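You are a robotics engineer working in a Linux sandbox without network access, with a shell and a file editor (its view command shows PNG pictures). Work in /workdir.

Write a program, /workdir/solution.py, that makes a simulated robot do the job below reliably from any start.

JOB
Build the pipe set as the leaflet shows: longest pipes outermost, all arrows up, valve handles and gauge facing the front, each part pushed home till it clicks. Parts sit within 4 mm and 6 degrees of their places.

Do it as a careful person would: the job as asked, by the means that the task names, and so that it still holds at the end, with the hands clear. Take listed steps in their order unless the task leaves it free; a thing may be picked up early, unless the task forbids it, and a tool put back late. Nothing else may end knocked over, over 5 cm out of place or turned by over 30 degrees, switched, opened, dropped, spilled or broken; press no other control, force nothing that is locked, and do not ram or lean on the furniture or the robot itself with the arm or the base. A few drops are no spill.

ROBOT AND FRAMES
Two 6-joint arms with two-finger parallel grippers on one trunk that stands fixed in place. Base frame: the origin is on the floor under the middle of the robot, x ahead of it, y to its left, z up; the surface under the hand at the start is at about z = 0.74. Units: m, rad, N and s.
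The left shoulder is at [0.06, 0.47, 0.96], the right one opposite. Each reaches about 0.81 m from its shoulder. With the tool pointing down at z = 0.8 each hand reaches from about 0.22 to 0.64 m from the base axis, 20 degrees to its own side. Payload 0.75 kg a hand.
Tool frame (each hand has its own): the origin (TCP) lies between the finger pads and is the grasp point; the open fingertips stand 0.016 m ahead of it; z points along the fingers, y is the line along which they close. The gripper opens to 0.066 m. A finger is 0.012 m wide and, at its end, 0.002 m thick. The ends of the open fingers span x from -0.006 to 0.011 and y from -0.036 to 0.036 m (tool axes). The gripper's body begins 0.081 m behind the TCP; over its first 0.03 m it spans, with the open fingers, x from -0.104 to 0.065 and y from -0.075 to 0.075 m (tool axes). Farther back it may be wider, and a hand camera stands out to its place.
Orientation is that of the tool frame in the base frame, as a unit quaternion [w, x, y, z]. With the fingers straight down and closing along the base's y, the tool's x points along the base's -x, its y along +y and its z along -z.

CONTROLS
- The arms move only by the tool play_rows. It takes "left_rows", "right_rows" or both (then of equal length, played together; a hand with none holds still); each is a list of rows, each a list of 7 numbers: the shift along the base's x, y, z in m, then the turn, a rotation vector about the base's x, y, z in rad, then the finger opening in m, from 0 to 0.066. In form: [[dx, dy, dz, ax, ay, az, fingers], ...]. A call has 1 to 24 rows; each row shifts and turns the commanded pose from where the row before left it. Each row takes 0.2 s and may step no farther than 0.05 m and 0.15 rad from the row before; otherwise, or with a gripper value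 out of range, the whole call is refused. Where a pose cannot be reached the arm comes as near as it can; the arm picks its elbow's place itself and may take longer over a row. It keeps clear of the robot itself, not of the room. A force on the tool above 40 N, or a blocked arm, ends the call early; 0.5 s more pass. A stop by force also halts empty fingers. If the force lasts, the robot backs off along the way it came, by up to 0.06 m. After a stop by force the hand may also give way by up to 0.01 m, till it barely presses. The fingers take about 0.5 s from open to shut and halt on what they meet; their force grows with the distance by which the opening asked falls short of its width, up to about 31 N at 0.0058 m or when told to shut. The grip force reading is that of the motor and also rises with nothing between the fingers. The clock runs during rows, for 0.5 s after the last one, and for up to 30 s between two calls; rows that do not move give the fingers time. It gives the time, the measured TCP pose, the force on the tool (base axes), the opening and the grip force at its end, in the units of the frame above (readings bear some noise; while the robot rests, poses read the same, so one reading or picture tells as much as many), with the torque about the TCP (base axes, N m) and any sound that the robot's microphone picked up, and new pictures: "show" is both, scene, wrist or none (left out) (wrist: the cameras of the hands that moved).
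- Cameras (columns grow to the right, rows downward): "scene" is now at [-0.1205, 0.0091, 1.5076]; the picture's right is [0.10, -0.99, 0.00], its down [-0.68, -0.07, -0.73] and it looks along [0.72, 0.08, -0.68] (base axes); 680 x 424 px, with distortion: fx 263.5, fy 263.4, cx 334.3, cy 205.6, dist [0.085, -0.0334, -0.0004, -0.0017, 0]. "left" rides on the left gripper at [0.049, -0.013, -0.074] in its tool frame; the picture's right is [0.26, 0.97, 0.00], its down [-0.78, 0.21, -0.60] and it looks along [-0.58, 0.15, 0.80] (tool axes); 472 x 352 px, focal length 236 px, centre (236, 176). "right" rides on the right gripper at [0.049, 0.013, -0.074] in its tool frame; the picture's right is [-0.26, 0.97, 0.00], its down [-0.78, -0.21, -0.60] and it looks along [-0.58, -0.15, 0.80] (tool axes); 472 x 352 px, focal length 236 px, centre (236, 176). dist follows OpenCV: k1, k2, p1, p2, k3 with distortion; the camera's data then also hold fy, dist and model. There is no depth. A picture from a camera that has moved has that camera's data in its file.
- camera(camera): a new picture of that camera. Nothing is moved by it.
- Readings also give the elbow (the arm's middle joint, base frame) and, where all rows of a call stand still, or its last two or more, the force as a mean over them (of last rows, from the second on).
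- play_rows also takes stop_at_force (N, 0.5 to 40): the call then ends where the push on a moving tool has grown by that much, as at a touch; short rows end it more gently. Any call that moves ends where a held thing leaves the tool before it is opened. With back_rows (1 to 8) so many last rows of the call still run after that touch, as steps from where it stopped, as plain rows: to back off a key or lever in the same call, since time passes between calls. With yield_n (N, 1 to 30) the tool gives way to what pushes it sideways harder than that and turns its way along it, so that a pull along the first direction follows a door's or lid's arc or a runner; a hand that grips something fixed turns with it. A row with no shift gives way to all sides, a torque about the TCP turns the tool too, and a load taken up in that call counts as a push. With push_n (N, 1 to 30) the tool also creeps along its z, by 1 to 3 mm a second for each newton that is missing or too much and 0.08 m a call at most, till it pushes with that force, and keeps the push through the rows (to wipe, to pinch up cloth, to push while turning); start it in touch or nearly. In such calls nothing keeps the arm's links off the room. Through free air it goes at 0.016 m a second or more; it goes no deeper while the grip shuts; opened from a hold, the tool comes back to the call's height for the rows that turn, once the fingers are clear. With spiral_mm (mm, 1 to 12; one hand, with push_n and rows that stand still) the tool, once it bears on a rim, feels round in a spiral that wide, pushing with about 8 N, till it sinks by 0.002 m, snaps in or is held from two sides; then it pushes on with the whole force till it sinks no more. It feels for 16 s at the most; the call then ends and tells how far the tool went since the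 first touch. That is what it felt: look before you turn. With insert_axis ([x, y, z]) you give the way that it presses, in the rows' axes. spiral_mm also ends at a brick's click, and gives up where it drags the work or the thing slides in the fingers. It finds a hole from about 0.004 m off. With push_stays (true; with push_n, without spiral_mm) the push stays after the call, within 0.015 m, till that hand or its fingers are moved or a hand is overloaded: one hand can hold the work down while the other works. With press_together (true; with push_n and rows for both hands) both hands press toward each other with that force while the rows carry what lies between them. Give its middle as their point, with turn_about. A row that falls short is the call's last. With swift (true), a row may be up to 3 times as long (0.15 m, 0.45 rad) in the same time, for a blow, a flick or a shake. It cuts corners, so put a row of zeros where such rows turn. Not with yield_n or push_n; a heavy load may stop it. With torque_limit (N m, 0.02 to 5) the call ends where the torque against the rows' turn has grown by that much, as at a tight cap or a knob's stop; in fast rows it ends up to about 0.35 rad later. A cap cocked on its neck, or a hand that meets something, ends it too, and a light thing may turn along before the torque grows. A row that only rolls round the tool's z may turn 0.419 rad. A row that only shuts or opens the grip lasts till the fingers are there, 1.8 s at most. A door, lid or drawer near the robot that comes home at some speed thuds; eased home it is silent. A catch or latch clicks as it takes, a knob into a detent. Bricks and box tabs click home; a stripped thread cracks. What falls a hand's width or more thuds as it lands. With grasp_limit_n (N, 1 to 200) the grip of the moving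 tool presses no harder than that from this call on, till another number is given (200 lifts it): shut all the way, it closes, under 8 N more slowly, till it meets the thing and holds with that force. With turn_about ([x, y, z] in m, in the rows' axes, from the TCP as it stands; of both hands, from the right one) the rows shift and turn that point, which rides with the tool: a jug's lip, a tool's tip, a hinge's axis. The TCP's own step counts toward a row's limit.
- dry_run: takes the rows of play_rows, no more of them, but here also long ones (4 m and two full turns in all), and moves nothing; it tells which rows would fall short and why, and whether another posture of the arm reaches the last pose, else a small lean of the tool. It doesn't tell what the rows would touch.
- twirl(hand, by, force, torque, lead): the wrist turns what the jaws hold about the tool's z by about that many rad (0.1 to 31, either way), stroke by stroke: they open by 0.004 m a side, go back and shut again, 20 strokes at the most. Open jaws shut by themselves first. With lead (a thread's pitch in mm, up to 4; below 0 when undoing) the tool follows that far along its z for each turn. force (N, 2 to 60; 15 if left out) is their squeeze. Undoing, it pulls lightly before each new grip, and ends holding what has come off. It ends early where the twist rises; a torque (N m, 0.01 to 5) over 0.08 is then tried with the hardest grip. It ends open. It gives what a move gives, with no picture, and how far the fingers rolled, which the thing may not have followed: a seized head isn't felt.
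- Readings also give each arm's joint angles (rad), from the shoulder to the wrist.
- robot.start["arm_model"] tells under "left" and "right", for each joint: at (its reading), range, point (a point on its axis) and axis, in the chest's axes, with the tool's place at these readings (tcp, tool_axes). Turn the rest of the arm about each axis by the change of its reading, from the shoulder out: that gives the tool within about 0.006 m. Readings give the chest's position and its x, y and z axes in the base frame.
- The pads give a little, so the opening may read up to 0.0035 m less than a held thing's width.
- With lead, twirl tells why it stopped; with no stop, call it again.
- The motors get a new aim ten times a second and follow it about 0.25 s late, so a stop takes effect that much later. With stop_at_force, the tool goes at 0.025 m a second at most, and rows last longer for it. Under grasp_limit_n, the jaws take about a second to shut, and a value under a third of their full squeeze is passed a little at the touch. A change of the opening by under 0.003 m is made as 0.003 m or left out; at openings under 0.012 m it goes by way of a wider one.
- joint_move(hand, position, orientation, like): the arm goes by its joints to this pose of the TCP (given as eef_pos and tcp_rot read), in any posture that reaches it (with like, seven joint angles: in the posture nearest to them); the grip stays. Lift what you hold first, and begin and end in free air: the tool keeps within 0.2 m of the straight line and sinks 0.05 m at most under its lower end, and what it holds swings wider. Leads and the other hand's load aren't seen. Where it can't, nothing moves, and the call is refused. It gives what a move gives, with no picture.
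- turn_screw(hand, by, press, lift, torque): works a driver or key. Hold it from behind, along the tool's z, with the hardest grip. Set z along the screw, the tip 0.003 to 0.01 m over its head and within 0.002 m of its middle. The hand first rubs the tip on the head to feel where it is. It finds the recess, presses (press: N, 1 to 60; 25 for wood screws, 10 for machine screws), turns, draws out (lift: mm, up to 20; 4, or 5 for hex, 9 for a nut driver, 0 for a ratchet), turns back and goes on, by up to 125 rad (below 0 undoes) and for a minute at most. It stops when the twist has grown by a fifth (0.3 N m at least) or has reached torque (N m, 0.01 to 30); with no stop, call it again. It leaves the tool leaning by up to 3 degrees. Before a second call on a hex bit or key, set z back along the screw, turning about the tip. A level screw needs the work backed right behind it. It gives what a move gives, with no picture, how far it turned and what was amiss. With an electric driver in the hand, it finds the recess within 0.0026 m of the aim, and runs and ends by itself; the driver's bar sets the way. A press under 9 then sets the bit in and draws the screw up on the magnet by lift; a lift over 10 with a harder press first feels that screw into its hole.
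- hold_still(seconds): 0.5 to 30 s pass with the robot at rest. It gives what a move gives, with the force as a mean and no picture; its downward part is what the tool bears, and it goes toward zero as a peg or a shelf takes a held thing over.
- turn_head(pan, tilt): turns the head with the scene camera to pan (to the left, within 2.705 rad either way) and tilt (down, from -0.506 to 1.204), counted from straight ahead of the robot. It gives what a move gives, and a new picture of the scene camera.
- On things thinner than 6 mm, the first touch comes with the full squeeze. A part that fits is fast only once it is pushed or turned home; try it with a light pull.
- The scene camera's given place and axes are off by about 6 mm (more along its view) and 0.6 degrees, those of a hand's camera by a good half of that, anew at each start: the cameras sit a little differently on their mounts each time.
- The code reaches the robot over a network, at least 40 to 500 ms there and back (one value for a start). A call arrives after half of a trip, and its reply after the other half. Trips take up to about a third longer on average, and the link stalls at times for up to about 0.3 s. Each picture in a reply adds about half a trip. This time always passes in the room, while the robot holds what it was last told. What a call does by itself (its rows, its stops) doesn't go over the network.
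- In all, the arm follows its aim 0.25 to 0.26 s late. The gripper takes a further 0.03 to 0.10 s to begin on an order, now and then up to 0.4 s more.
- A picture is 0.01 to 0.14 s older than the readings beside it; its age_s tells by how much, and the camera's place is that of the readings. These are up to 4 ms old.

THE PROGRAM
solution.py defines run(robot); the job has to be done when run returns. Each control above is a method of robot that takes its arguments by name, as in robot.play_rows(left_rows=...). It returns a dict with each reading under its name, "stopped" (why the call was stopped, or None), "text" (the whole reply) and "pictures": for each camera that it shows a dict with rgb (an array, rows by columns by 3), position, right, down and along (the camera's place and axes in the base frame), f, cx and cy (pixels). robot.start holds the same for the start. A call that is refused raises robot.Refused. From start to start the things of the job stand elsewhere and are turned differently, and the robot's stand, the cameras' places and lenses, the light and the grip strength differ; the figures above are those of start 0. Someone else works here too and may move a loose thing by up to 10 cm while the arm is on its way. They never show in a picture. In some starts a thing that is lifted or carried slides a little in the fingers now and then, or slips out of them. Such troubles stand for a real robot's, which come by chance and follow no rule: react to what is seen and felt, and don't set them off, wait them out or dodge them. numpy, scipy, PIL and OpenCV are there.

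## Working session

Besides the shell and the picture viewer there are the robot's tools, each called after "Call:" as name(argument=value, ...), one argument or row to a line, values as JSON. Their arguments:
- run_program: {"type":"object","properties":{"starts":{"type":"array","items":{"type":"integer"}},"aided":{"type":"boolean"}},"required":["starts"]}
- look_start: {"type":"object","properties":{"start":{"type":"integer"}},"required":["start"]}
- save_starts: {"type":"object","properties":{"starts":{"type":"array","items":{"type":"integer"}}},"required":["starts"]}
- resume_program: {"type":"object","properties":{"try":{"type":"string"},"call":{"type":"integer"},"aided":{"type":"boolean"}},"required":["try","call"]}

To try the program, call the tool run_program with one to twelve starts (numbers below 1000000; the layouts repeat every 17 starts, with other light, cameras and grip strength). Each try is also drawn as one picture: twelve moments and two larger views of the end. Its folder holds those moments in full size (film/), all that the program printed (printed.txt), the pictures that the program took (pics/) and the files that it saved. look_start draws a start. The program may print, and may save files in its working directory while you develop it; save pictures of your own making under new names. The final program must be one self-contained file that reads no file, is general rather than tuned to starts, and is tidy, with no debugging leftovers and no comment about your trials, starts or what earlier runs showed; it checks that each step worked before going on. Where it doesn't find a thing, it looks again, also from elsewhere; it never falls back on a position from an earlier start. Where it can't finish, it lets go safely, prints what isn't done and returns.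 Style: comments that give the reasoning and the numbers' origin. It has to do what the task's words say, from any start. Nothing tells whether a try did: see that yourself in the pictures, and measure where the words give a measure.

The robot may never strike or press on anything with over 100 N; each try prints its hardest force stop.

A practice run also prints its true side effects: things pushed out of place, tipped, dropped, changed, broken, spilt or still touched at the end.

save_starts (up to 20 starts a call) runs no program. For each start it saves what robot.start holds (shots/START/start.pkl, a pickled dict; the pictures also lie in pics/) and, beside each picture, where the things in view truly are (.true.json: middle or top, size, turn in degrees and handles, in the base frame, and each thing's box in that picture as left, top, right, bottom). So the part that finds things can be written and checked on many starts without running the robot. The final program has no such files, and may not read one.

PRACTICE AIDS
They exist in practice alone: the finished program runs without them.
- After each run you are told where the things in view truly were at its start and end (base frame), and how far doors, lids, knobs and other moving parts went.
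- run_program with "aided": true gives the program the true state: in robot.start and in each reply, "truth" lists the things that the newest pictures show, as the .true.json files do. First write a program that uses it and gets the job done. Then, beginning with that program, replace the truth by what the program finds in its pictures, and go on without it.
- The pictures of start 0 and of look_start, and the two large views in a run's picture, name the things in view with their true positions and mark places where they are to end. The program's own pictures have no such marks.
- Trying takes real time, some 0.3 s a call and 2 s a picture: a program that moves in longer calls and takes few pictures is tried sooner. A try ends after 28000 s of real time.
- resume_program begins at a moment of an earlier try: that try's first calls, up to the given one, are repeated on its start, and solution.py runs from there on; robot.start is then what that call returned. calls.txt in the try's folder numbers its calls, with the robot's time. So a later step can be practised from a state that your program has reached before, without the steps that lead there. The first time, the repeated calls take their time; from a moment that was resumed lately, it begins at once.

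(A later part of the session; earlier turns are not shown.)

```bash
cd /workdir && cat dev/s/p5_fit.py dev/s/p6_find.py
```

```text
# ----------------------------------------------------------------------------------------------
# Things, and fitting their poses to the edges in pictures.
# ----------------------------------------------------------------------------------------------

@dataclass(eq=False)
class Thing:
    name: str
    shape: Shape
    key: int = WOOD           # the colour by which it is looked for
    front: bool = False       # whether its turn about its own z matters
    flat: bool = False        # whether it always lies flat on the table
    local: np.ndarray = None  # the pose in the parent's frame; None while it is not known
    parent: object = None     # the arm that holds it or the thing that it sits in; None: the base

    @property
    def middle(self):
        return self.shape.centre if self.shape else 0.4 * X

    def frame(self, view=None):
        """The parent's pose, now or when that picture was taken."""
        if isinstance(self.parent, Arm):
            return view.tools[self.parent] if view else self.parent.T
        return self.parent.pose(view) if self.parent else np.eye(4)

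    def pose(self, view=None):
        return self.frame(view) @ self.local

    def centre(self, view=None):
        return apply(self.pose(view), self.middle)

    def lineage(self):
        return [self] + (self.parent.lineage() if isinstance(self.parent, Thing) else [])

    def attach(self, parent, T=None):
        """Give it another parent, where it is or at the pose T."""
        T = self.pose() if T is None else T
        self.parent = parent
        self.local = inv(self.frame()) @ T


def outline(view, wanted, scene, gap=3):
    """Where the edges of the wanted things should show, about gap pixels apart.

    Gives their points, pixels and normals in the picture, the materials behind and before the
    normals, and the index of their thing in wanted. The rest of the scene may hide them.
    """
    found = [np.zeros((0, 7))]
    for k, thing in enumerate(wanted):
        T, centre = thing.pose(view), thing.centre(view)
        step = gap * norm(centre - view.eye) / view.f
        if angle_between(centre - view.eye, view.T[:3, 2]) < 0.9 + thing.shape.radius / norm(centre - view.eye):
            points, tangents = map(np.vstack, zip(*(s.edges(apply(inv(T), view.eye), step) for s in thing.shape.solids)))
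            found.append(np.c_[apply(T, points), tangents @ T[:3, :3].T, np.full(len(points), k)])
    found = np.vstack(found)
    found = found[view.inside(view.project(found[:, :3]), 3)]
    points, owner, pixels = found[:, :3], found[:, 6].astype(int), view.project(found[:, :3])
    normals = unit(view.project(points + 1e-4 * found[:, 3:6]) - pixels) @ [[0, 1], [-1, 0]]
    # Two rays to each side tell whether this is an edge between two fields of some width.
    solids = [(t.shape.solids, t.pose(view)) for t in [*wanted, *(t for t in scene if t not in wanted)]]
    beside = np.concatenate([pixels + shift * normals for shift in (-0.2, 0.2, -1.2, 1.2)])
    hits = [x.reshape(4, -1) for x in cast(view.eye, view.rays(beside), solids + view.robot)]
    flip = hits[0][1] < hits[0][0]
    normals[flip] *= -1
    depth, material, which = (np.where(flip, x[[1, 0, 3, 2]], x) for x in hits)
    distance, drop = norm(points - view.eye), depth[1] - depth[0]
    good = ((abs(depth[0] - distance) < 2 * MM + 0.012 * distance) & ((material[0] != material[1]) | (drop > 6 * MM))
            & ((which[0] == owner) | (which[1] == owner) & (drop < 2 * MM)) & (material[:2] == material[2:]).all(0))
    return points[good], pixels[good], normals[good], material[0, good], material[1, good], owner[good]


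def edges_near(view, pixels, normals, inner, outer, reach):
    """The three best edges along each normal: how far off each is, and how well it suits (0 to 1)."""
    steps = np.arange(-reach - 2, reach + 3)
    at, image = pixels[:, None] + steps[:, None] * normals[:, None], view.rgb.astype(np.float32)
    tangents = normals[:, None, ::-1] * [1, -1]
    left, mid, right = (cv2.remap(image, (at + k * tangents).astype(np.float32), None, cv2.INTER_LINEAR,
                                  borderMode=cv2.BORDER_REPLICATE) for k in (-1, 0, 1))
    colour = (left + mid + right) / 3
    slope, aslant = norm(colour[:, 2:] - colour[:, :-2]), norm(left - right)[:, 1:-1]
    before, here, after = slope[:, :-2], slope[:, 1:-1], slope[:, 2:]
    offset = steps[2:-2] + 0.5 * (before - after) / np.minimum(before - 2 * here + after, -1e-3)
    strength = np.maximum(here - aslant[:, 1:-1], 0) ** 2 * ((here > before) & (here >= after))
    # The colours should go over from the one material to the other.
    seen = view.arm.palette.likeness(colour)
    lead = (np.take_along_axis(seen, inner[:, None, None], 2) - np.take_along_axis(seen, outer[:, None, None], 2))[..., 0]
    change = np.clip((lead[:, :-4] + lead[:, 1:-3] - lead[:, 3:-1] - lead[:, 4:]) / 3, 0, 1)
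    faint = 2 + 0.1 * colour[:, 2:-2].mean(-1)  # contrast counts in proportion to the brightness
    suits = strength / (strength + faint ** 2) * np.where(inner[:, None] == outer[:, None], 0.15, 0.04 + change)
    best = np.argsort(-suits, 1)[:, :3]
    return np.take_along_axis(offset, best, 1), np.take_along_axis(suits, best, 1)


def leave(shift, turn):
    """How far off a pose may be, in mm and degrees: one number for all axes, or one for each."""
    return np.r_[np.ones(3) * shift * MM, np.ones(3) * turn * DEG]


VIEW_SLACK = leave(0.5, 0.1)  # what is left of a camera's error after calibration


def fit(views, free, scene, reach=8, slack=None, known=None):
    """Move the free things ({thing: leave, in the parent's axes}) till their edges match the views.

    Each camera may shift by its slack ({view: leave}). Given what is known of the arms' errors,
    those are corrected as well, and known is updated. Returns for each thing that moves the
    number of edge points that were found where they should be, and the number that should show.
    """
    wanted, arms = [t for t in scene if any(a in free for a in t.lineage())], sorted(views[0].stood, key=lambda a: a.side)
    first = {t: 6 * k for k, t in enumerate(free)}
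    own, errors = 6 * len(free), 24 * (known is not None)
    total, tally = np.zeros(own + errors), {}
    for reach in (reach, 4) if reach > 4 else (reach,):
        seen = []
        for view in views:
            points, pixels, normals, inner, outer, owner = outline(view, wanted, scene)
            if not len(points):
                continue
            # How far an edge moves along its normal when its point moves.
            p = (points - view.eye) @ view.T[:3, :3]
            pull = np.c_[normals, -(normals * p[:, :2]).sum(1) / p[:, 2]] * view.f / p[:, 2:] @ view.T[:3, :3].T
            camera = -np.c_[pull, np.cross(points - view.eye, pull)]
            camera[np.array([t.parent is view.arm for t in wanted])[owner]] = 0  # what it holds moves with it
            J = np.zeros((len(points), own + errors))
            for k, thing in enumerate(wanted):
                for mover in (a for a in thing.lineage() if a in free):
                    i, R = owner == k, mover.frame(view)[:3, :3]
                    J[i, first[mover]:first[mover] + 6] = np.c_[
                        pull[i] @ R, np.cross(points[i] - mover.centre(view), pull[i]) @ R] * free[mover]
            if errors:
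                J[:, own:] = camera @ error_response(arms, view)
            seen.append((J, camera * (slack or {}).get(view, VIEW_SLACK), owner, inner != outer,
                         *edges_near(view, pixels, normals, inner, outer, reach)))
        prior = np.eye(own + errors)
        if errors:
            prior[own:, own:] = known
        step, shifts, tally = np.zeros(own + errors), np.zeros((len(seen), 6)), np.zeros((len(wanted), 2))
        for blur in [*np.geomspace(reach / 1.5, 0.7, 9), 0.7, 0.7]:
            H, g, backs = prior.copy(), -prior @ total, []
            tally[:] = 0
            for (J, C, owner, clear, offset, suits), shift in zip(seen, shifts):
                miss = offset - (J @ step + C @ shift)[:, None]
                share = suits * np.exp(-0.5 * (miss / blur) ** 2)
                share /= share.sum(1, keepdims=True) + 0.06
                # Neighbouring points err alike, so each counts as if it were good to two blurs only.
                weight, target = share.sum(1) / (2 * blur) ** 2, (share * offset).sum(1) / (2 * blur) ** 2
                # The camera's own shift is eliminated here and worked out again below.
                loose, link = np.linalg.inv((C.T * weight) @ C + np.eye(6)), (C.T * weight) @ J
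                H += (J.T * weight) @ J - link.T @ loose @ link
                g += J.T @ target - link.T @ loose @ C.T @ target
                backs.append((loose, link, C.T @ target))
                np.add.at(tally, owner, np.c_[share.sum(1) * clear, clear])
            step = np.linalg.solve(H, g)
            shifts = [loose @ (target - link @ step) for loose, link, target in backs]
        total += step
        for thing, k in first.items():
            thing.local = moved(thing.local, step[k:k + 6] * free[thing], apply(thing.local, thing.middle))
        if errors:
            correct(arms, views, step[own:])
    if errors:
        known[:] = np.linalg.inv(np.linalg.inv(H)[own:, own:])
    return dict(zip(wanted, tally))
# ----------------------------------------------------------------------------------------------
# Finding things. A guess at a pose is rated by how much better the colours in the pictures are
# explained with the thing there than without it.
# ----------------------------------------------------------------------------------------------

# How often a material (row) looks like another (column): tapes and labels bear white signs, white
# turns grey in the shade, and a bore shows the material of its wall.
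LOOKS_LIKE = np.eye(OTHER + 1, dtype=np.float32) + 0.02
LOOKS_LIKE[[RED, BLUE, WHITE, GREY, COPPER], [WHITE, WHITE, GREY, WHITE, WOOD]] = 0.15
LOOKS_LIKE[[GREY, WHITE, YELLOW], ROBOT] = 0.15, 0.06, 0.1
LOOKS_LIKE[BORE, TABLE + 1:] = 0.5


class Evidence:
    """Pictures at half size, with the depth and the fitness of the known scene in each pixel."""

    def __init__(self, views, table, scene):
        self.views, self.table = views, table
        self.seen, self.fitness, self.depth, self.shown = [], [], [], []
        for view in views:
            likeness = view.arm.palette.likeness(view.blocks(2))
            fitness = np.log(likeness @ LOOKS_LIKE.T)
            rays = view.rays(view.grid(2))
            depth = (table.local[:3, 3] - view.eye) @ table.local[:3, 2] / np.minimum(rays @ table.local[:3, 2], -1e-3)
            depth[view.robot_mask()[::2, ::2]] = 0
            # Walls, the floor and the leaflet make wide fields that are not table; nothing there needs explaining.
            seen = likeness.argmax(-1).astype(np.uint8)
            wide = (int(0.04 * view.f / max(view.eye[2] - TABLE_Z - 0.1, 0.06)),) * 2
            strange, bare = (cv2.blur((m & (depth > 0)).astype(np.float32), wide)
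                             for m in (~np.isin(seen, (TABLE, WOOD)), seen == TABLE))
            backdrop = cv2.dilate(((strange > 0.7) & (bare < 0.04)).astype(np.uint8), np.ones(wide)) > 0
            fitness[..., OTHER] = fitness[..., TABLE:OTHER].max(-1)
            self.seen.append(seen)
            self.fitness.append(fitness.astype(np.float16))
            self.depth.append(depth.astype(np.float32))
            self.shown.append(np.where(backdrop, OTHER, TABLE).astype(np.uint8))
        for thing in scene:
            self.add(thing)

    def add(self, thing):
        for view, depth, shown in zip(self.views, self.depth, self.shown):
            T = thing.pose(view)
            corners = view.project(apply(T, thing.shape.points[::7])) / 2
            (left, top), (right, bottom) = np.clip([corners.min(0) - 3, corners.max(0) + 4], 0, 999).astype(int)
            window = np.s_[top:bottom, left:right]
            rays = view.rays(view.grid(2)[window])
            far, material, _ = cast(view.eye, rays.reshape(-1, 3), [(thing.shape.solids, T)])
            nearer = far.reshape(rays.shape[:2]) < np.minimum(depth[window], 5)
            depth[window][nearer], shown[window][nearer] = far[nearer.ravel()], material[nearer.ravel()]

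    def look_up(self, k, points):
        """Row and column of points in picture k, and whether nothing known hides them there."""
        view = self.views[k]
        pixels = view.project(points)
        column, row = np.moveaxis(np.clip((pixels + 0.5) // 2, 0, view.size // 2 - 1).astype(int), -1, 0)
        return (row, column), view.inside(pixels) & (norm(points - view.eye) < self.depth[k][row, column] + 2 * MM)

    def spots(self, colours, radius):
        """Places where the pictures agree on those colours and no known thing has them."""
        odd = [np.isin(seen, colours) & (depth > 0) & (shown != OTHER)
               & (cv2.dilate(np.isin(shown, colours).astype(np.uint8), np.ones((5, 5))) == 0)
               for seen, depth, shown in zip(self.seen, self.depth, self.shown)]
        heights, points = TABLE_Z + np.arange(0, 0.13, 0.005), []
        for view, mask in zip(self.views, odd):
            pixels = view.grid(2)[cv2.medianBlur(mask.astype(np.uint8), 3) > 0]
            rays = view.rays(pixels[RNG.permutation(thinned(np.c_[pixels, 0 * pixels[:, 0]], radius / 3e-3))[:150]])
            points.append(view.eye + rays[:, None] * ((heights - view.eye[2]) / np.minimum(rays[:, 2:], -1e-3))[..., None])
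        points = np.vstack(points)
        votes = -9.0 * ((abs(points[..., 0] - 0.42) > 0.35) | (abs(points[..., 1]) > 0.64))
        for k, mask in enumerate(odd):
            at, visible = self.look_up(k, points)
            votes += visible * (mask[at] - 2 * (self.seen[k][at] == TABLE) - ((self.seen[k][at] == WOOD) & (WOOD not in colours)))
        good = votes.max(1) >= 2
        points, votes, spots = points[good, votes.argmax(1)[good]], votes.max(1)[good], []
        near, free = norm(points[:, None] - points) < radius, np.ones(len(points), bool)
        while free.any() and len(spots) < 16:
            group = near[((near @ (votes * free)) * free).argmax()] & free
            spots.append(np.average(points[group], 0, votes[group]))
            free &= ~group & (norm(points - spots[-1]) > 1.3 * radius)
        return spots

    def best_views(self, spot):
        """The nearest pictures that show the spot and what is around it."""
        around = spot + 0.02 * np.vstack([X, Y, -X, -Y, Z, 0.3 * Z])
        worth = np.array([self.look_up(k, around)[1].mean() / norm(spot - v.eye) for k, v in enumerate(self.views)])
        return np.argsort(-worth)[:np.clip(np.count_nonzero(worth), 1, 7)]

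    def rate(self, shape, poses, pictures, count=100):
        """The gain for each pose, summed over the shape's surface in mm^2, in a typical picture."""
        some = np.linspace(0, len(shape.points) - 1, count).astype(int)
        points, materials = apply(poses, shape.points[some]), shape.materials[some]
        normals, gain = shape.normals[some] @ np.swapaxes(poses[:, :3, :3], 1, 2), 0
        for k in pictures:
            at, visible = self.look_up(k, points)
            facing = np.maximum((unit(self.views[k].eye - points) * normals).sum(-1), 0) * visible
            gain += (facing * (self.fitness[k][(*at, materials)] - self.fitness[k][(*at, self.shown[k][at])])).sum(1)
        lowest = apply(inv(self.table.local), points.reshape(-1, 3))[:, 2].reshape(-1, count).min(1)
        likely = np.interp(lowest, np.array([-15, -5, 18, 26]) * MM, [0.3, 1, 1, 0.5])
        return gain * likely / (len(pictures) + 1) / count * shape.area

    def climb(self, thing, T, pictures):
        """Improve a guess by random steps that get smaller."""
        freedom = leave([30, 30, 0], [0, 0, 15]) if thing.flat else leave(4, 7)
        for size in np.geomspace(1, 0.15, 12 if thing.flat else 6):
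            steps = np.vstack([np.zeros(6), RNG.normal(size=(40, 6)) * freedom * size])
            poses = moved(T, steps, apply(T, thing.shape.centre))
            T = poses[self.rate(thing.shape, poses, pictures, 300 if thing.flat else 100).argmax()]
        return T

    def guesses(self, thing, colours, spots):
        """The best poses that put a piece of the thing in those colours on one of the spots, with their pictures."""
        shape, found = thing.shape, []
        keys = shape.points[np.isin(shape.materials, colours)]
        keys = np.array([k.mean(0) for k in np.array_split(keys[keys[:, 2].argsort()], 1 + 2 * (len(colours) > 1))])
        turns = spin(2, spread(2 * np.pi, 15 * DEG))
        rolls = turns[::3] if thing.front else np.eye(3)[None]
        lying = (turns[:, None] @ spin(0, np.pi / 2) @ rolls).reshape(-1, 3, 3)
        for R in (turns[:12], turns[12:]) if thing.flat else (rolls, lying):
            rated = []
            for spot, pictures in spots:
                poses = np.vstack([pose(spot - R @ key, R) for key in keys])
                if thing.flat:
                    poses[:, 2, 3] = 0
                    poses = self.table.local @ poses
                gains = self.rate(shape, poses, pictures)
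                rated.append((gains.max(), poses[gains.argmax()], pictures))
            found += sorted(rated, key=lambda guess: -guess[0])[:4]
        return [(thing, self.climb(thing, T, pictures), pictures) for _, T, pictures in found]


PLAIN = 0.03  # blank faces measure less than this, printed ones twice as much or more


def busyness(views, thing, local, scene):
    """How much the brightness changes along the thing's z where its signs should be, if at that pose."""
    changes = [np.zeros((0, 2))]
    for view in views:
        T = thing.frame(view) @ local
        points = apply(T, thing.shape.signs)
        near = cast(view.eye, unit(points - view.eye), [(thing.shape.solids, T)] + view.robot
                    + [(t.shape.solids, t.pose(view)) for t in scene if t is not thing])[0]
        facing = (unit(view.eye - points) * (thing.shape.sign_normals @ T[:3, :3].T)).sum(1)
        good = (abs(near - norm(points - view.eye)) < MM) & (facing > 0.4) & view.inside(view.project(points), 3)
        if good.any():
            above, below = (cv2.remap(view.rgb.astype(np.float32), view.project(points[None, good] + step * T[:3, 2])
                                      .astype(np.float32), None, cv2.INTER_LINEAR)[0].sum(1) for step in (MM, -MM))
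            changes.append(np.c_[abs(above - below) / (above + below + 30), (facing / near)[good] ** 4])
    change, weight = np.vstack(changes).T
    return change @ weight / weight.sum() if len(weight) > 10 else None


def agreement(view, thing, poses, scene):
    """How well the colours round a thing are explained, pixel by pixel, with it at each of the poses."""
    radius = 1.1 * thing.shape.radius * view.f / norm(thing.centre(view) - view.eye)
    step = np.ceil(radius / 40)
    around = np.mgrid[-radius:radius:step, -radius:radius:step].reshape(2, -1).T
    pixels = (view.project(thing.centre(view)) + around[norm(around) < radius]).round().astype(int)
    pixels = pixels[view.inside(pixels)]
    fitness = np.log(view.arm.palette.likeness(view.rgb[pixels[:, 1], pixels[:, 0]].astype(np.float32)) @ LOOKS_LIKE.T)
    rays = view.rays(pixels)
    depth, material, _ = cast(view.eye, rays, [(t.shape.solids, t.pose(view)) for t in scene if t is not thing] + view.robot)
    hits = [cast(view.eye, rays, [(thing.shape.solids, thing.frame(view) @ local)]) for local in poses]
    shown = [np.where(far < depth, its, material) for far, its, _ in hits]
    return fitness[np.arange(len(rays)), shown].sum(1) * step ** 2


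def turn_right_way(views, thing, scene):
    """Some parts have much the same outline both ways round; their arrows, dial or handle tell which it is."""
    if thing.shape.flip is None:
        return
    poses = [thing.local, thing.local @ thing.shape.flip]
    if thing.shape.signs is None:
        worth = sum(agreement(view, thing, poses, scene) for view in views)
    else:
        # A dial that lies face down is not seen at all, and then the plain back has to tell.
        worth = np.array([busyness(views, thing, local, scene) or PLAIN for local in poses])
        worth *= [1 + (T[2, 2] > 0.9) for T in thing.frame() @ poses]  # things seldom stand on their heads
    thing.local = poses[np.argmax(worth)]
    return worth


def best_twin(views, thing, scene, reach=6):
    """Fit the thing as it is, as each of its twins and upright, and keep the best."""
    starts, tried = [thing.local @ twin for twin in (np.eye(4), *thing.shape.twins)], []
    ups = [np.sign(T[2, 2]) * (abs(T[2, 2]) > 0.55) for T in starts]  # what is not lying stands straight
    for T, up in [*zip(starts, ups)] + [(starts[0], 1)] * (1 not in ups):
        thing.local = moved(T, np.r_[0, 0, 0, turn_between(T[:3, 2], up * Z)], apply(T, thing.middle))
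        freedom = leave([8, 8, 0], [0, 0, 3]) if thing.flat else leave(4, [1, 1, 10] if up else 8)
        tried.append((support(fit(views, {thing: freedom}, scene, reach)[thing]) + 0.1 * up, thing.local))
    thing.local = max(tried, key=lambda t: t[0])[1]


def support(tally):
    """The share of a thing's edges that were found; a few points alone don't count for much."""
    return tally[0] / (tally[1] + 12)


def find(views, table, scene, missing):
    """Look for the missing things, best guess first; each that is found explains its pixels."""
    evidence, found, refuted = Evidence(views, table, scene), {}, {t: [np.zeros(3)] for t in missing}
    # First the wooden things, then the parts by their key colours, then by any colour, as the key may be hidden.
    for flat, colours in ((True, ()),) * 2 + ((False, ()),) * 2 + ((False, (WHITE, COPPER, RED, BLUE, YELLOW, GREY)),) * 2:
        sought = {t: (colours or (t.key,), 0.09 if flat else 0.017) for t in missing if t.flat == flat and t not in found}
        spots = {kind: [(s, evidence.best_views(s)) for s in evidence.spots(*kind)] for kind in set(sought.values())}
        guesses = [guess for t, kind in sought.items() for guess in evidence.guesses(
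            t, kind[0], [spot for spot in spots[kind] if (norm(refuted[t] - spot[0]) < 0.03).sum() < 3])]
        while guesses:
            gains = [evidence.rate(t.shape, T[None], pictures, 400)[0] / t.shape.area for t, T, pictures in guesses]
            best = np.argmax([g * t.shape.area for g, (t, _, _) in zip(gains, guesses)])
            thing, T, pictures = guesses.pop(best)
            if gains[best] < 0.06:
                continue
            thing.attach(table, T)
            known = [*scene, *found, thing]
            best_twin([views[k] for k in pictures], thing, known, 12 if flat else 6)
            share = support(fit(views, {thing: leave([4, 4, 0], [0, 0, 2]) if flat else leave(2, 2)}, known, 4)[thing])
            # Things neither sink into the table nor hover; that tells long pipes from short ones in the stand.
            lowest = apply(thing.local, thing.shape.points)[:, 2].min()
            if share > (0.6 if flat else 0.48) and -8 * MM < lowest < 24 * MM:
                found[thing] = (gains[best], share, turn_right_way(views, thing, known))
                evidence.add(thing)
                guesses = [guess for guess in guesses if guess[0] is not thing]
            else:
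                print('   reject',thing.name,thing.centre(),round(gains[best],2),round(share,2),round(lowest*1000)) if share>.42 or thing.name in getattr(find,'dbg',()) else 0
                refuted[thing].append(thing.centre())
                thing.local = None
    return found
```

```bash
cd /workdir && cat dev/s/p7_space.py dev/s/p8_world.py dev/s/p9_grips.py
```

```text
# ----------------------------------------------------------------------------------------------
# Keeping clear. Obstacles are points on surfaces; the arm that moves is a set of balls.
# ----------------------------------------------------------------------------------------------

PLATFORM_X, PLATFORM_Z = 0.18, 0.83  # the front and the top of the robot's own stand
LINK_RADIUS, BODY_MARGIN, ROUTE_ROOM = 0.04, 4 * MM, 25 * MM
HAND_SKIN, FINGER_SKIN, LINK_SKIN = (s.points[thinned(s.points, gap * MM)] for s, gap in (
    (Shape(HAND_SOLIDS), 8), (Shape(FINGERS[1]), 3), (Shape(LINK), 15)))


def hand_skin(opening):
    finger = FINGER_SKIN + Y * opening / 2
    return np.vstack([HAND_SKIN, finger, finger * [1, -1, 1]])


def arm_skin(side, q, opening):
    links = [apply(T, LINK_SKIN) for _, T in robot_solids(side, q, opening)[3:]]
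    return np.vstack([apply(tool_pose(side, q), hand_skin(opening)), *links])


def hand_balls(T, opening):
    """The balls of the hand's body and of its fingers, each as (centres, radii), for a stack of poses."""
    finger = FINGER_BALLS[:, :3] + np.reshape(opening, (-1, 1, 1)) * Y / 2
    return [(apply(T, BODY_BALLS[:, :3]), BODY_BALLS[:, 3] + BODY_MARGIN),
            (apply(T, np.concatenate([finger, finger * [1, -1, 1]], 1)), np.tile(FINGER_BALLS[:, 3], 2))]


def tree_of(points):
    return cKDTree(points, leafsize=32, balanced_tree=False)


def room_among(tree, groups, room):
    """Cut down room, one number for each pose, to the gap between its balls and the tree's points."""
    room = room + np.zeros(len(groups[0][0]))
    for centres, radii in groups:
        left = room > -5 * MM  # those that are hopeless already need no more work
        if left.any():
            gaps = tree.query(centres[left], distance_upper_bound=np.max(radii) + room.max())[0] - radii
            room[left] = np.minimum(room[left], gaps.min(1))
    return room


def strange_obstacles(views, table, scene):
    """Points on whatever else stands behind and beside the work: the leaflet, walls, other kits.

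    They stand where the pictures show neither table nor a known thing, and reach as high as
    no picture sees past them.
    """
    evidence, step = Evidence(views, table, scene), 0.015
    cells = np.mgrid[0.2:0.95:step, -0.85:0.85:step, TABLE_Z + 0.004:1.15:step].transpose(1, 2, 3, 0)
    clear, strange = np.zeros((2, *cells.shape[:3]), bool)
    for k, (seen, shown) in enumerate(zip(evidence.seen, evidence.shown)):
        at, visible = evidence.look_up(k, cells)
        bare = cv2.erode(((seen == TABLE) | (seen == shown) & (shown == WOOD)).astype(np.uint8), np.ones((2, 2))) > 0
        clear |= visible & bare[at]
        strange |= visible & ~bare[at] & np.isin(shown[at], (TABLE, OTHER))
    # Near the robot, what is not table is the floor beyond its edge.
    outskirts = (cells[..., 0, 0] > 0.45) | (abs(cells[..., 0, 1]) > 0.57) & (cells[..., 0, 0] > 0.29)
    ground = cv2.morphologyEx((strange[..., 0] & ~clear[..., 0] & outskirts).astype(np.uint8), cv2.MORPH_OPEN, np.ones((3, 3)))
    solid = np.logical_and.accumulate(~clear, 2) & (cv2.dilate(ground, np.ones((2, 2)))[..., None] > 0)
    return cells[solid & ~binary_erosion(solid, border_value=1)]


class Space:
    """All that one arm has to keep clear of."""

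    def __init__(self, arm, points, table):
        self.arm, self.tree, self.table = arm, tree_of(points), table

    def room(self, Q, opening, load=None, enough=12 * MM):
        """The least gap round the arm, and round the points of its load (tool axes), in each posture."""
        joints, _, T = chain(self.arm.side, Q)
        links = np.concatenate([np.linspace(joints[:, k], joints[:, k + 1], 7, axis=1)[:, 1:] for k in (1, 2)], 1)
        groups = [*hand_balls(T, opening), (links, LINK_RADIUS)]
        if load is not None:
            groups.append((apply(T, load), 2 * MM))
        # The hand can fold back onto its own arm; the last stretch of the forearm is meant to be near it.
        body, radii = groups[0]
        room = np.minimum(enough, (norm(body[:, ::3, None] - links[:, None, :-2]) - radii[::3, None]).min((1, 2)))
        for centres, radii in groups:
            height = (centres - self.table[:3, 3]) @ self.table[:3, 2] + 2 * MM  # brushing the table does no harm
            platform = np.maximum(centres[..., 0] - PLATFORM_X, centres[..., 2] - PLATFORM_Z)
            room = np.minimum(room, (np.minimum(height, platform) - radii).min(1))
        return room_among(self.tree, groups, room)

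    def route(self, goal, opening, load=None):
        """Postures from here to the goal, such that straight joint moves between them are clear.

        The shortest way through random waypoints is checked leg by leg, and legs that fail are struck off.
        """
        side, ends = self.arm.side, np.array([self.arm.q, goal])
        T, end_room = tool_pose(side, ends), self.room(ends, opening, load, ROUTE_ROOM)

        def clear(Q):
            # Near both ends the room may be as tight as it is there.
            away = np.array([norm(apply(tool_pose(side, Q), HAND_CORNERS) - apply(end, HAND_CORNERS)).max(1) for end in T])
            needed = np.minimum((end_room[:, None] - 1.5 * MM + 0.12 * away).min(0), ROUTE_ROOM - 1e-6)
            return self.room(Q, opening, load, ROUTE_ROOM) >= needed

        near = T[RNG.integers(2, size=150)]
        ways = [Z, -near[:, :3, 2], unit(SHOULDER[side] - near[:, :3, 3])]
        near[:, :3, 3] += sum(way * RNG.uniform(0, 0.45, (150, 1)) ** 2 for way in ways)
        nodes = joints_for(side, near)
        nodes[90:, 3:] = ends[0, 3:] + RNG.uniform(size=(60, 3)) * (ends[1, 3:] - ends[0, 3:])
        nodes = nodes[leeway(nodes) > 0]
        nodes = np.vstack([ends, nodes[clear(nodes)]])
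        lengths = norm((nodes[:, None] - nodes) * JOINT_LEVERS) + 0.03
        passed = set()
        for _ in range(400):
            before = dijkstra(lengths, indices=1, return_predecessors=True)[1]
            if before[0] < 0:
                break
            way = [0]
            while way[-1] != 1:
                way.append(before[way[-1]])
            for a, b in set(zip(way, way[1:])) - passed:
                if not clear(np.linspace(nodes[a], nodes[b], int(lengths[a, b] / 0.012) + 2)).all():
                    lengths[a, b] = lengths[b, a] = 0
                    break
                passed.add((a, b))
            else:
                return nodes[way]
        raise Trouble("there is no clear way for the %s arm" % side)


HAND_CORNERS = np.array([(0, 0, 16), (-122, 0, -96), (63, 0, -70), (0, 76, -72), (0, -76, -72)]) * MM
JOINT_LEVERS = np.array([0.6, 0.6, 0.45, 0.2, 0.2, 0.13])  # about how far the hand moves for a radian of each joint
# ----------------------------------------------------------------------------------------------
# The scene, and moving and looking about in it.
# ----------------------------------------------------------------------------------------------

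# Poses of the left tool (x, y, z, azimuth, pitch) that show all of its half of the table and
# exercise every joint for the calibration; the right arm mirrors them, half a round later.
SURVEY = [(0.45, 0.21, 1.03, 0, 20), (0.40, 0.12, 1.02, -50, -10), (0.33, 0.09, 0.99, -20, -15),
          (0.38, 0.05, 1.03, 30, -15), (0.30, 0.12, 0.95, -15, 15), (0.34, 0.26, 1.02, -10, -15),
          (0.29, 0.30, 0.95, 20, 15), (0.29, 0.48, 0.95, -35, 15), (0.30, 0.51, 1.03, -100, -15),
          (0.41, 0.47, 1.03, -100, -15), (0.40, 0.44, 1.02, -60, -15), (0.41, 0.31, 1.02, 20, -15)]
HOME = (0.33, 0.37, 1.04, -25, 15)
RESTING = leave([3, 3, 0], [0, 0, 1])


def posture(arm, x, y, z, azimuth, pitch):
    mirror = 1 if arm.side == "left" else -1
    return joints_for(arm.side, pose((x, mirror * y, z), tool_axes(mirror * azimuth * DEG, pitch * DEG)))


class World(Rig):
    def __init__(self, robot, things):
        super().__init__(robot)
        self.things, self.table = things, Thing("table", None, local=pose(Z * TABLE_Z))
        self.strange = np.zeros((0, 3))

    @property
    def scene(self):
        return [t for t in self.things if all(a.local is not None for a in t.lineage())]

    def space(self, arm, without=(), others=None):
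        """What the arm has to keep clear of, with the other arm as it stands or in the given postures."""
        other = self.other(arm)
        points = [apply(t.pose(), t.shape.points) for t in self.scene if t is not arm.held and t not in without]
        points += [arm_skin(other.side, q, other.width) for q in ([other.q] if others is None else others)]
        return Space(arm, np.vstack([self.strange, *points]), self.table.local)

    def go(self, arm, goal, opening=None):
        """Take a clear way to that posture; empty fingers go to the opening first."""
        load = None
        if arm.held:
            points = apply(arm.held.local, arm.held.shape.points)
            load = points[thinned(points, 8 * MM)]
        elif opening is not None:
            arm.opening = float(opening)
        way = self.space(arm).route(goal, max(arm.width, arm.opening), load)
        self.follow({arm: np.vstack([paced(arm.side, np.linspace(a, b, 20)) for a, b in zip(way, way[1:])])})

    def park(self, arm):
        if norm(arm.q - posture(arm, *HOME)) > 0.1:
            self.go(arm, posture(arm, *HOME))

    def viewpoint(self, arm, points, distance, liking):
        """A posture from which the arm's camera sees the points, and the share that it sees.

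        liking(directions to the camera) rates the sides to look from, from 0 to 1.
        """
        n, middle, camera = 3000, points.mean(0), arm.camera()
        R = tool_axes(RNG.uniform(-np.pi, np.pi, n), RNG.uniform(-0.5, 1.6, n)) @ spin(2, RNG.normal(0, 0.35, n))
        # The picture is clear in its middle, between the fingers, and on the side away from them.
        rays = unit(np.c_[RNG.normal(0, 0.1, n), RNG.uniform(-0.4, 0, n), np.ones(n)])
        reach = distance * RNG.uniform(1, 1.9, n)
        T = pose(middle - (R @ apply(camera, rays * reach[:, None])[..., None])[..., 0], R)
        Q, eyes = joints_for(arm.side, T), apply(T, camera[:3, 3])
        worth = (liking(unit(eyes - middle)) * distance / reach * (leeway(Q) > 0.05)
                 * np.exp(-0.5 * norm((Q - arm.q) * JOINT_LEVERS)))
        order = np.argsort(-worth)[:np.clip(np.count_nonzero(worth), 1, 300)]
        order = order[(self.space(arm).room(Q[order], WIDE, enough=0.02) > 0.015) & (worth[order] > 0)][:25]
        if not len(order):
            return None, 0
        other = self.other(arm)
        solids = [(t.shape.solids, t.pose()) for t in self.scene] + robot_solids(other.side, other.q, other.width)
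        seen = np.array([np.mean(cast(eyes[k], unit(points - eyes[k]), solids + robot_solids(arm.side, Q[k], WIDE))[0]
                                 > norm(points - eyes[k]) - 0.02) for k in order])
        best = np.argmax(worth[order] * seen ** 3)
        return Q[order[best]], seen[best]

    def survey(self):
        """Look over the bare table with both hands at once."""
        views = []
        for k in range(len(SURVEY)):
            goals = {arm: posture(arm, *SURVEY[k - lag]) for arm, lag in zip(self.arms, (0, len(SURVEY) // 2))}
            if k:
                self.follow({arm: paced(arm.side, np.linspace(arm.q, q, 20)) for arm, q in goals.items()})
            else:
                for arm in reversed(self.arms):
                    self.jump(arm, goals[arm])
            views += self.pictures(*self.arms)
        return views

    def take_in(self, views):
        """Calibrate the arms and find everything."""
        known = calibrate(self.arms, views)
        print([float(round(x[1],2)) for x in find(views, self.table, [], [t for t in self.things if t.flat]).values()])
        fit(views, {self.table: leave([0, 0, 3], [0.3, 0.3, 0]), **{t: RESTING for t in self.scene}}, self.scene, 6, known=known)
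        found = find(views, self.table, self.scene, [t for t in self.things if t.local is None])
        fit(views, {self.table: leave([0, 0, 2], [0.2, 0.2, 0]), **{t: RESTING if t.flat else leave(2, 2) for t in self.scene}},
            self.scene, 4, known=known)
        self.strange = strange_obstacles(views, self.table, self.scene)
        return found
# ----------------------------------------------------------------------------------------------
# Planning how to hold a part. Where no grip serves both to pick it up and to put it in, it is
# passed to the other hand or set down on the table on the way.
# ----------------------------------------------------------------------------------------------

PAD_X = 3 * MM      # the middle of the pads lies this far from the TCP, towards the camera
STAND_OFF = 0.045   # the fingers come and go in a straight line over this distance
LIFT = 0.035        # clears the pipe stand's holes, which are 21 mm deep
HOVER = 0.015       # the first gap between a part and what it goes in
LEAST_ROOM = 2.5 * MM
SET_DOWN_COST, PASSING_COST = 4, 3.5  # a poor grip costs about 1, a tight fit for the hand about as much
TURNS = np.arange(24) * 15 * DEG


@dataclass
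class Grips:
    """Tool poses in a part's frame. Those in one row are the same but for the part's symmetry."""
    T: np.ndarray
    width: np.ndarray
    opening: np.ndarray
    cost: np.ndarray


@dataclass(eq=False)
class Part(Thing):
    sites: list = ()            # to grip: (middle, axis, width, cost, turns about the axis), in mm
    base: Thing = None          # what it goes in or on
    seat: np.ndarray = None     # its pose there, in that thing's frame
    travel: float = DEPTH * MM  # from the first touch to home

    def variants(self, T):
        """Tool poses in the part's frame that come to the same as T."""
        return T[..., None, :, :] if self.front else pose(R=spin(2, TURNS)) @ T[..., None, :, :]

    @cached_property
    def grips(self):
        """All grips in which only the pads touch it, each with the least opening that gets the fingers on and off."""
        T, rows = [], []
        for (middle, axis, width, cost, turns), depth in itertools.product(self.sites, (4, 11)):
            R = tool_axes(np.array(turns if self.front else [0])[:, None], TURNS - 165 * DEG).reshape(-1, 3, 3)
            T.append(pose(np.array(middle) * MM, along(axis) @ R) @ pose((-PAD_X, 0, -depth * MM)))
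            rows += [(width * MM, cost + 0.6 * (depth > 4))] * len(R)
        T, (width, cost), tree = np.vstack(T), np.transpose(rows), tree_of(self.shape.points)
        opening, unsolved = np.zeros(len(T)), room_among(tree, hand_balls(T, width), 5 * MM) > -0.7 * MM
        for wider in np.array([13, 21, 30]) * MM:
            tried, room = np.minimum(width + wider, WIDE), np.where(unsolved, 5 * MM, -1)
            for back in np.linspace(0, STAND_OFF, 4):
                room = room_among(tree, hand_balls(T @ pose(-back * Z), tried), room)
            opening[room > 4 * MM], unsolved = tried[room > 4 * MM], unsolved & (room <= 4 * MM)
        return Grips(*(x[opening > 0] for x in (self.variants(T), width, opening, cost)))


def awkwardness(q, T):
    """The cost of working in a posture: near a joint's limit, or with the camera not looking from below."""
    return np.where(leeway(q) > 0.08, np.exp(-leeway(q).clip(0) / 0.15) + 0.6 * abs(T[..., 2, 0] + 0.7), np.inf)


def tightness(space, T, width, opening, rise):
    """The cost of coming to each tool pose with open fingers and of rising from it with the part, or the reverse."""
    cost, q = np.zeros(len(T)), joints_for(space.arm.side, T)
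    room = np.full(len(T), 12 * MM)
    stages = [(T @ pose(-back * Z), opening, 0) for back in np.linspace(0, STAND_OFF, 4)]
    # Shut on the part, the fingers are bound to be near what it sits in.
    stages += [(pose(up[:, None] * Z) @ T, width, 2 * MM) for up in np.linspace(0, rise, 4)]
    for stage, fingers, allowed in stages:
        Q = joints_for(space.arm.side, stage)
        cost[(leeway(Q) < 0.03) | (abs(Q - q).max(1) > 0.9)] = np.inf
        left = (room > LEAST_ROOM) & (cost == 0)
        if left.any():
            room[left] = np.minimum(room[left], space.room(Q[left], fingers[left]) + allowed)
    return np.where(room > LEAST_ROOM, cost + 2.5 * np.exp(-room.clip(0) / (4 * MM)), np.inf)


def meeting(spaces, giver, grip, width, opening, offers):
    """A place in the air where one hand, with that grip, can pass a part to the other.

    The offers are grips (with their costs) from which the taker can put it in. Gives the cost,
    the part's pose, and the taker's grip and opening.
    """
    arms = [spaces[giver].arm, spaces[1 - giver].arm]
    backs = pose(-np.linspace(0, STAND_OFF, 4)[:, None] * Z)
    swept = tree_of(np.vstack([apply(grip, hand_skin(width)), *apply(grip @ backs, hand_skin(opening))]))
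    G, (wide, shut, cost) = offers.T.reshape(-1, 4, 4), np.repeat([offers.opening, offers.width, offers.cost], offers.T.shape[1], 1)
    room = room_among(swept, hand_balls(G, shut), 15 * MM)
    for back in backs:
        room = room_among(swept, hand_balls(G @ back, wide), room)
    cost = np.where(room > 6 * MM, cost + 2 * np.exp(-room.clip(0) / (6 * MM)), np.inf)
    for k in np.argsort(cost + RNG.uniform(0, 0.3, len(cost)))[:min(4, np.isfinite(cost).sum())]:
        n, side = 1500, np.sign(SHOULDER[arms[0].side][1])
        R = tool_axes(-side * RNG.uniform(0, 2, n), RNG.uniform(0, 1.9, n)) @ spin(2, RNG.uniform(-np.pi, np.pi, n))
        places = pose(RNG.uniform((0.26, -0.15, 0.9), (0.5, 0.15, 1.12), (n, 3)), R) @ inv(grip)
        Q = np.array([joints_for(arm.side, places[:, None] @ g @ backs[[0, -1]]) for arm, g in zip(arms, (grip, G[k]))])
        ease = np.where(abs(Q[:, :, 0] - Q[:, :, 1]).max((0, 2)) < 0.6, leeway(Q).min((0, 2)), 0)
        for i in np.argsort(-np.minimum(ease, 0.45) + 0.2 * places[:, 2, 3])[:12]:
            links = [tree_of(arm_skin(arm.side, q[i, 0], WIDE)[-2 * len(LINK_SKIN):]) for arm, q in zip(arms, Q)]
            if ease[i] > 0.12 and all(
                    min(space.room(q[i], WIDE, enough=0.04).min(), tree.query(arm_skin(space.arm.side, q[i, 0], WIDE)[::9])[0].min())
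                    > 0.03 for space, q, tree in zip((spaces[giver], spaces[1 - giver]), Q, links[::-1])):
                return cost[k] + PASSING_COST, places[i], G[k], wide[k]
    return (np.inf,)


def cheapest(legs, resting, holding):
    """The least costs of having the part at each rest and in each grip, by putting it down and taking it up."""
    for _ in range(3):
        holding = np.minimum(holding, (resting[:, None, None] + legs).min(0))
        resting = np.r_[resting[:2], np.minimum(resting, (holding + legs).min((1, 2)) + SET_DOWN_COST)[2:]]
    return resting, holding


@dataclass
class Move:
    """What to do next: the arm is to pick, seat, set down or take over the part, which is then at that pose."""
    kind: str
    arm: Arm
    place: np.ndarray
    grip: np.ndarray
    opening: float
    cost: float


class Planner:
    """Finds the cheapest way of a part to its seat.

    The rests are its pose now, its seat, and places on the table; the rises tell how high it is
    lifted from each. cost[rest, arm, grip, variant] starts as a hopeful guess, and the room round
    the hand is checked only where that promises most. Daring adds chance, so that a way that
    has failed is not taken for ever.
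    """

    def __init__(self, spaces, part, rests, rises, daring):
        self.spaces, self.arms, self.rests, self.rises = spaces, [space.arm for space in spaces], rests, rises
        self.grips, self.holder = part.grips, part.parent if part.parent in self.arms else None
        if self.holder:
            as_held = (part.variants(inv(part.local)), self.holder.width + 2 * MM, self.holder.release, 0)
            self.grips = Grips(*(np.concatenate([old, [new]]) for old, new in zip(vars(self.grips).values(), as_held)))
        self.cost = np.full((len(rests), 2, *self.grips.T.shape[:2]), np.inf)
        for rest, cost in zip(rests, self.cost):
            T = rest @ self.grips.T
            above = apply(T, HAND_CORNERS)[..., 2].min(-1) > TABLE_Z - 0.01
            for a, arm in enumerate(self.arms):
                cost[a][above] = awkwardness(joints_for(arm.side, T[above]), T[above])
        self.cost += (self.grips.cost + daring * RNG.exponential(size=(2, len(self.grips.T))))[..., None] / 2
        self.checked = np.isinf(self.cost)

    def check(self, promise):
        """Add the tightness to the entries with the best promise among those not yet checked."""
        promise = np.where(self.checked, np.inf, promise).ravel()
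        some = np.argpartition(promise, 200)[:200]
        r, a, k, s = np.unravel_index(some[np.isfinite(promise[some])], self.cost.shape)
        for n in set(a):
            i = r[a == n], n, k[a == n], s[a == n]
            self.cost[i] += tightness(self.spaces[n], self.rests[i[0]] @ self.grips.T[i[2:]],
                                      self.grips.width[i[2]], self.grips.opening[i[2]], self.rises[i[0]])
            self.checked[i] = True

    def offers(self, a):
        """The best grips with which that arm can seat the part."""
        only = np.full(self.cost.shape[:2] + (1, 1), np.inf)
        only[1, a] = 0
        for _ in range(3):
            self.check(self.cost + only)
        cost = np.where(self.checked[1, a], self.cost[1, a], np.inf).min(1) + self.grips.cost / 2
        k = np.argsort(cost)[:600 // self.grips.T.shape[1]]
        return Grips(self.grips.T[k], self.grips.width[k], self.grips.opening[k], cost[k])

    def best_move(self):
        grips, nowhere = self.grips, np.full(len(self.rests), np.inf)
        start, goal, holding = nowhere.copy(), nowhere.copy(), np.full(self.cost.shape[1:3], np.inf)
        goal[1] = 0
        if self.holder:
            holding[self.arms.index(self.holder), -1] = 0
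        else:
            start[0] = 0
        # What it takes to finish from each grip by way of the other hand; a guess till a meeting is planned.
        offers, meetings = [self.offers(1 - a) for a in (0, 1)], {}
        passing = np.array([np.full(len(grips.T), PASSING_COST + offer.cost.min() + 1.5) for offer in offers])
        for _ in range(200):
            guess = self.cost + 0.5 * ~self.checked
            to_rest, to_grip = cheapest(guess.min(-1), start, holding)
            from_rest, from_grip = cheapest(guess.min(-1), goal, passing)
            taking = guess + (to_rest[:, None, None] + from_grip)[..., None]
            putting = guess + (to_grip + from_rest[:, None, None])[..., None]
            total, through = (to_grip + from_grip).min(), np.minimum(taking, putting)
            a, k = np.unravel_index((to_grip + passing).argmin(), passing.shape)
            if (through[~self.checked] < total + 1e-6).any():
                self.check(through)
            elif (to_grip + passing)[a, k] < total + 1e-6 and (a, k) not in meetings:
                meetings[a, k] = meeting(self.spaces, a, grips.T[k, 0], grips.width[k], grips.opening[k], offers[a])
                passing[a, k] = meetings[a, k][0]
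            else:
                break
        if self.holder:
            a, k = self.arms.index(self.holder), len(grips.T) - 1
            ways = np.where(self.checked[:, a, k], putting[:, a, k], np.inf)
            if meetings.get((a, k), [np.inf])[0] < ways.min():
                return Move("take over", self.arms[1 - a], *meetings[a, k][1:], meetings[a, k][0])
            r, s = np.unravel_index(ways.argmin(), ways.shape)
        else:
            r, ways = 0, np.where(self.checked[0], taking[0], np.inf)
            a, k, s = np.unravel_index(ways.argmin(), ways.shape)
        return Move(("pick", "seat", "set down")[min(r, 2)], self.arms[a], self.rests[r], grips.T[k, s], grips.opening[k], ways.min())
```

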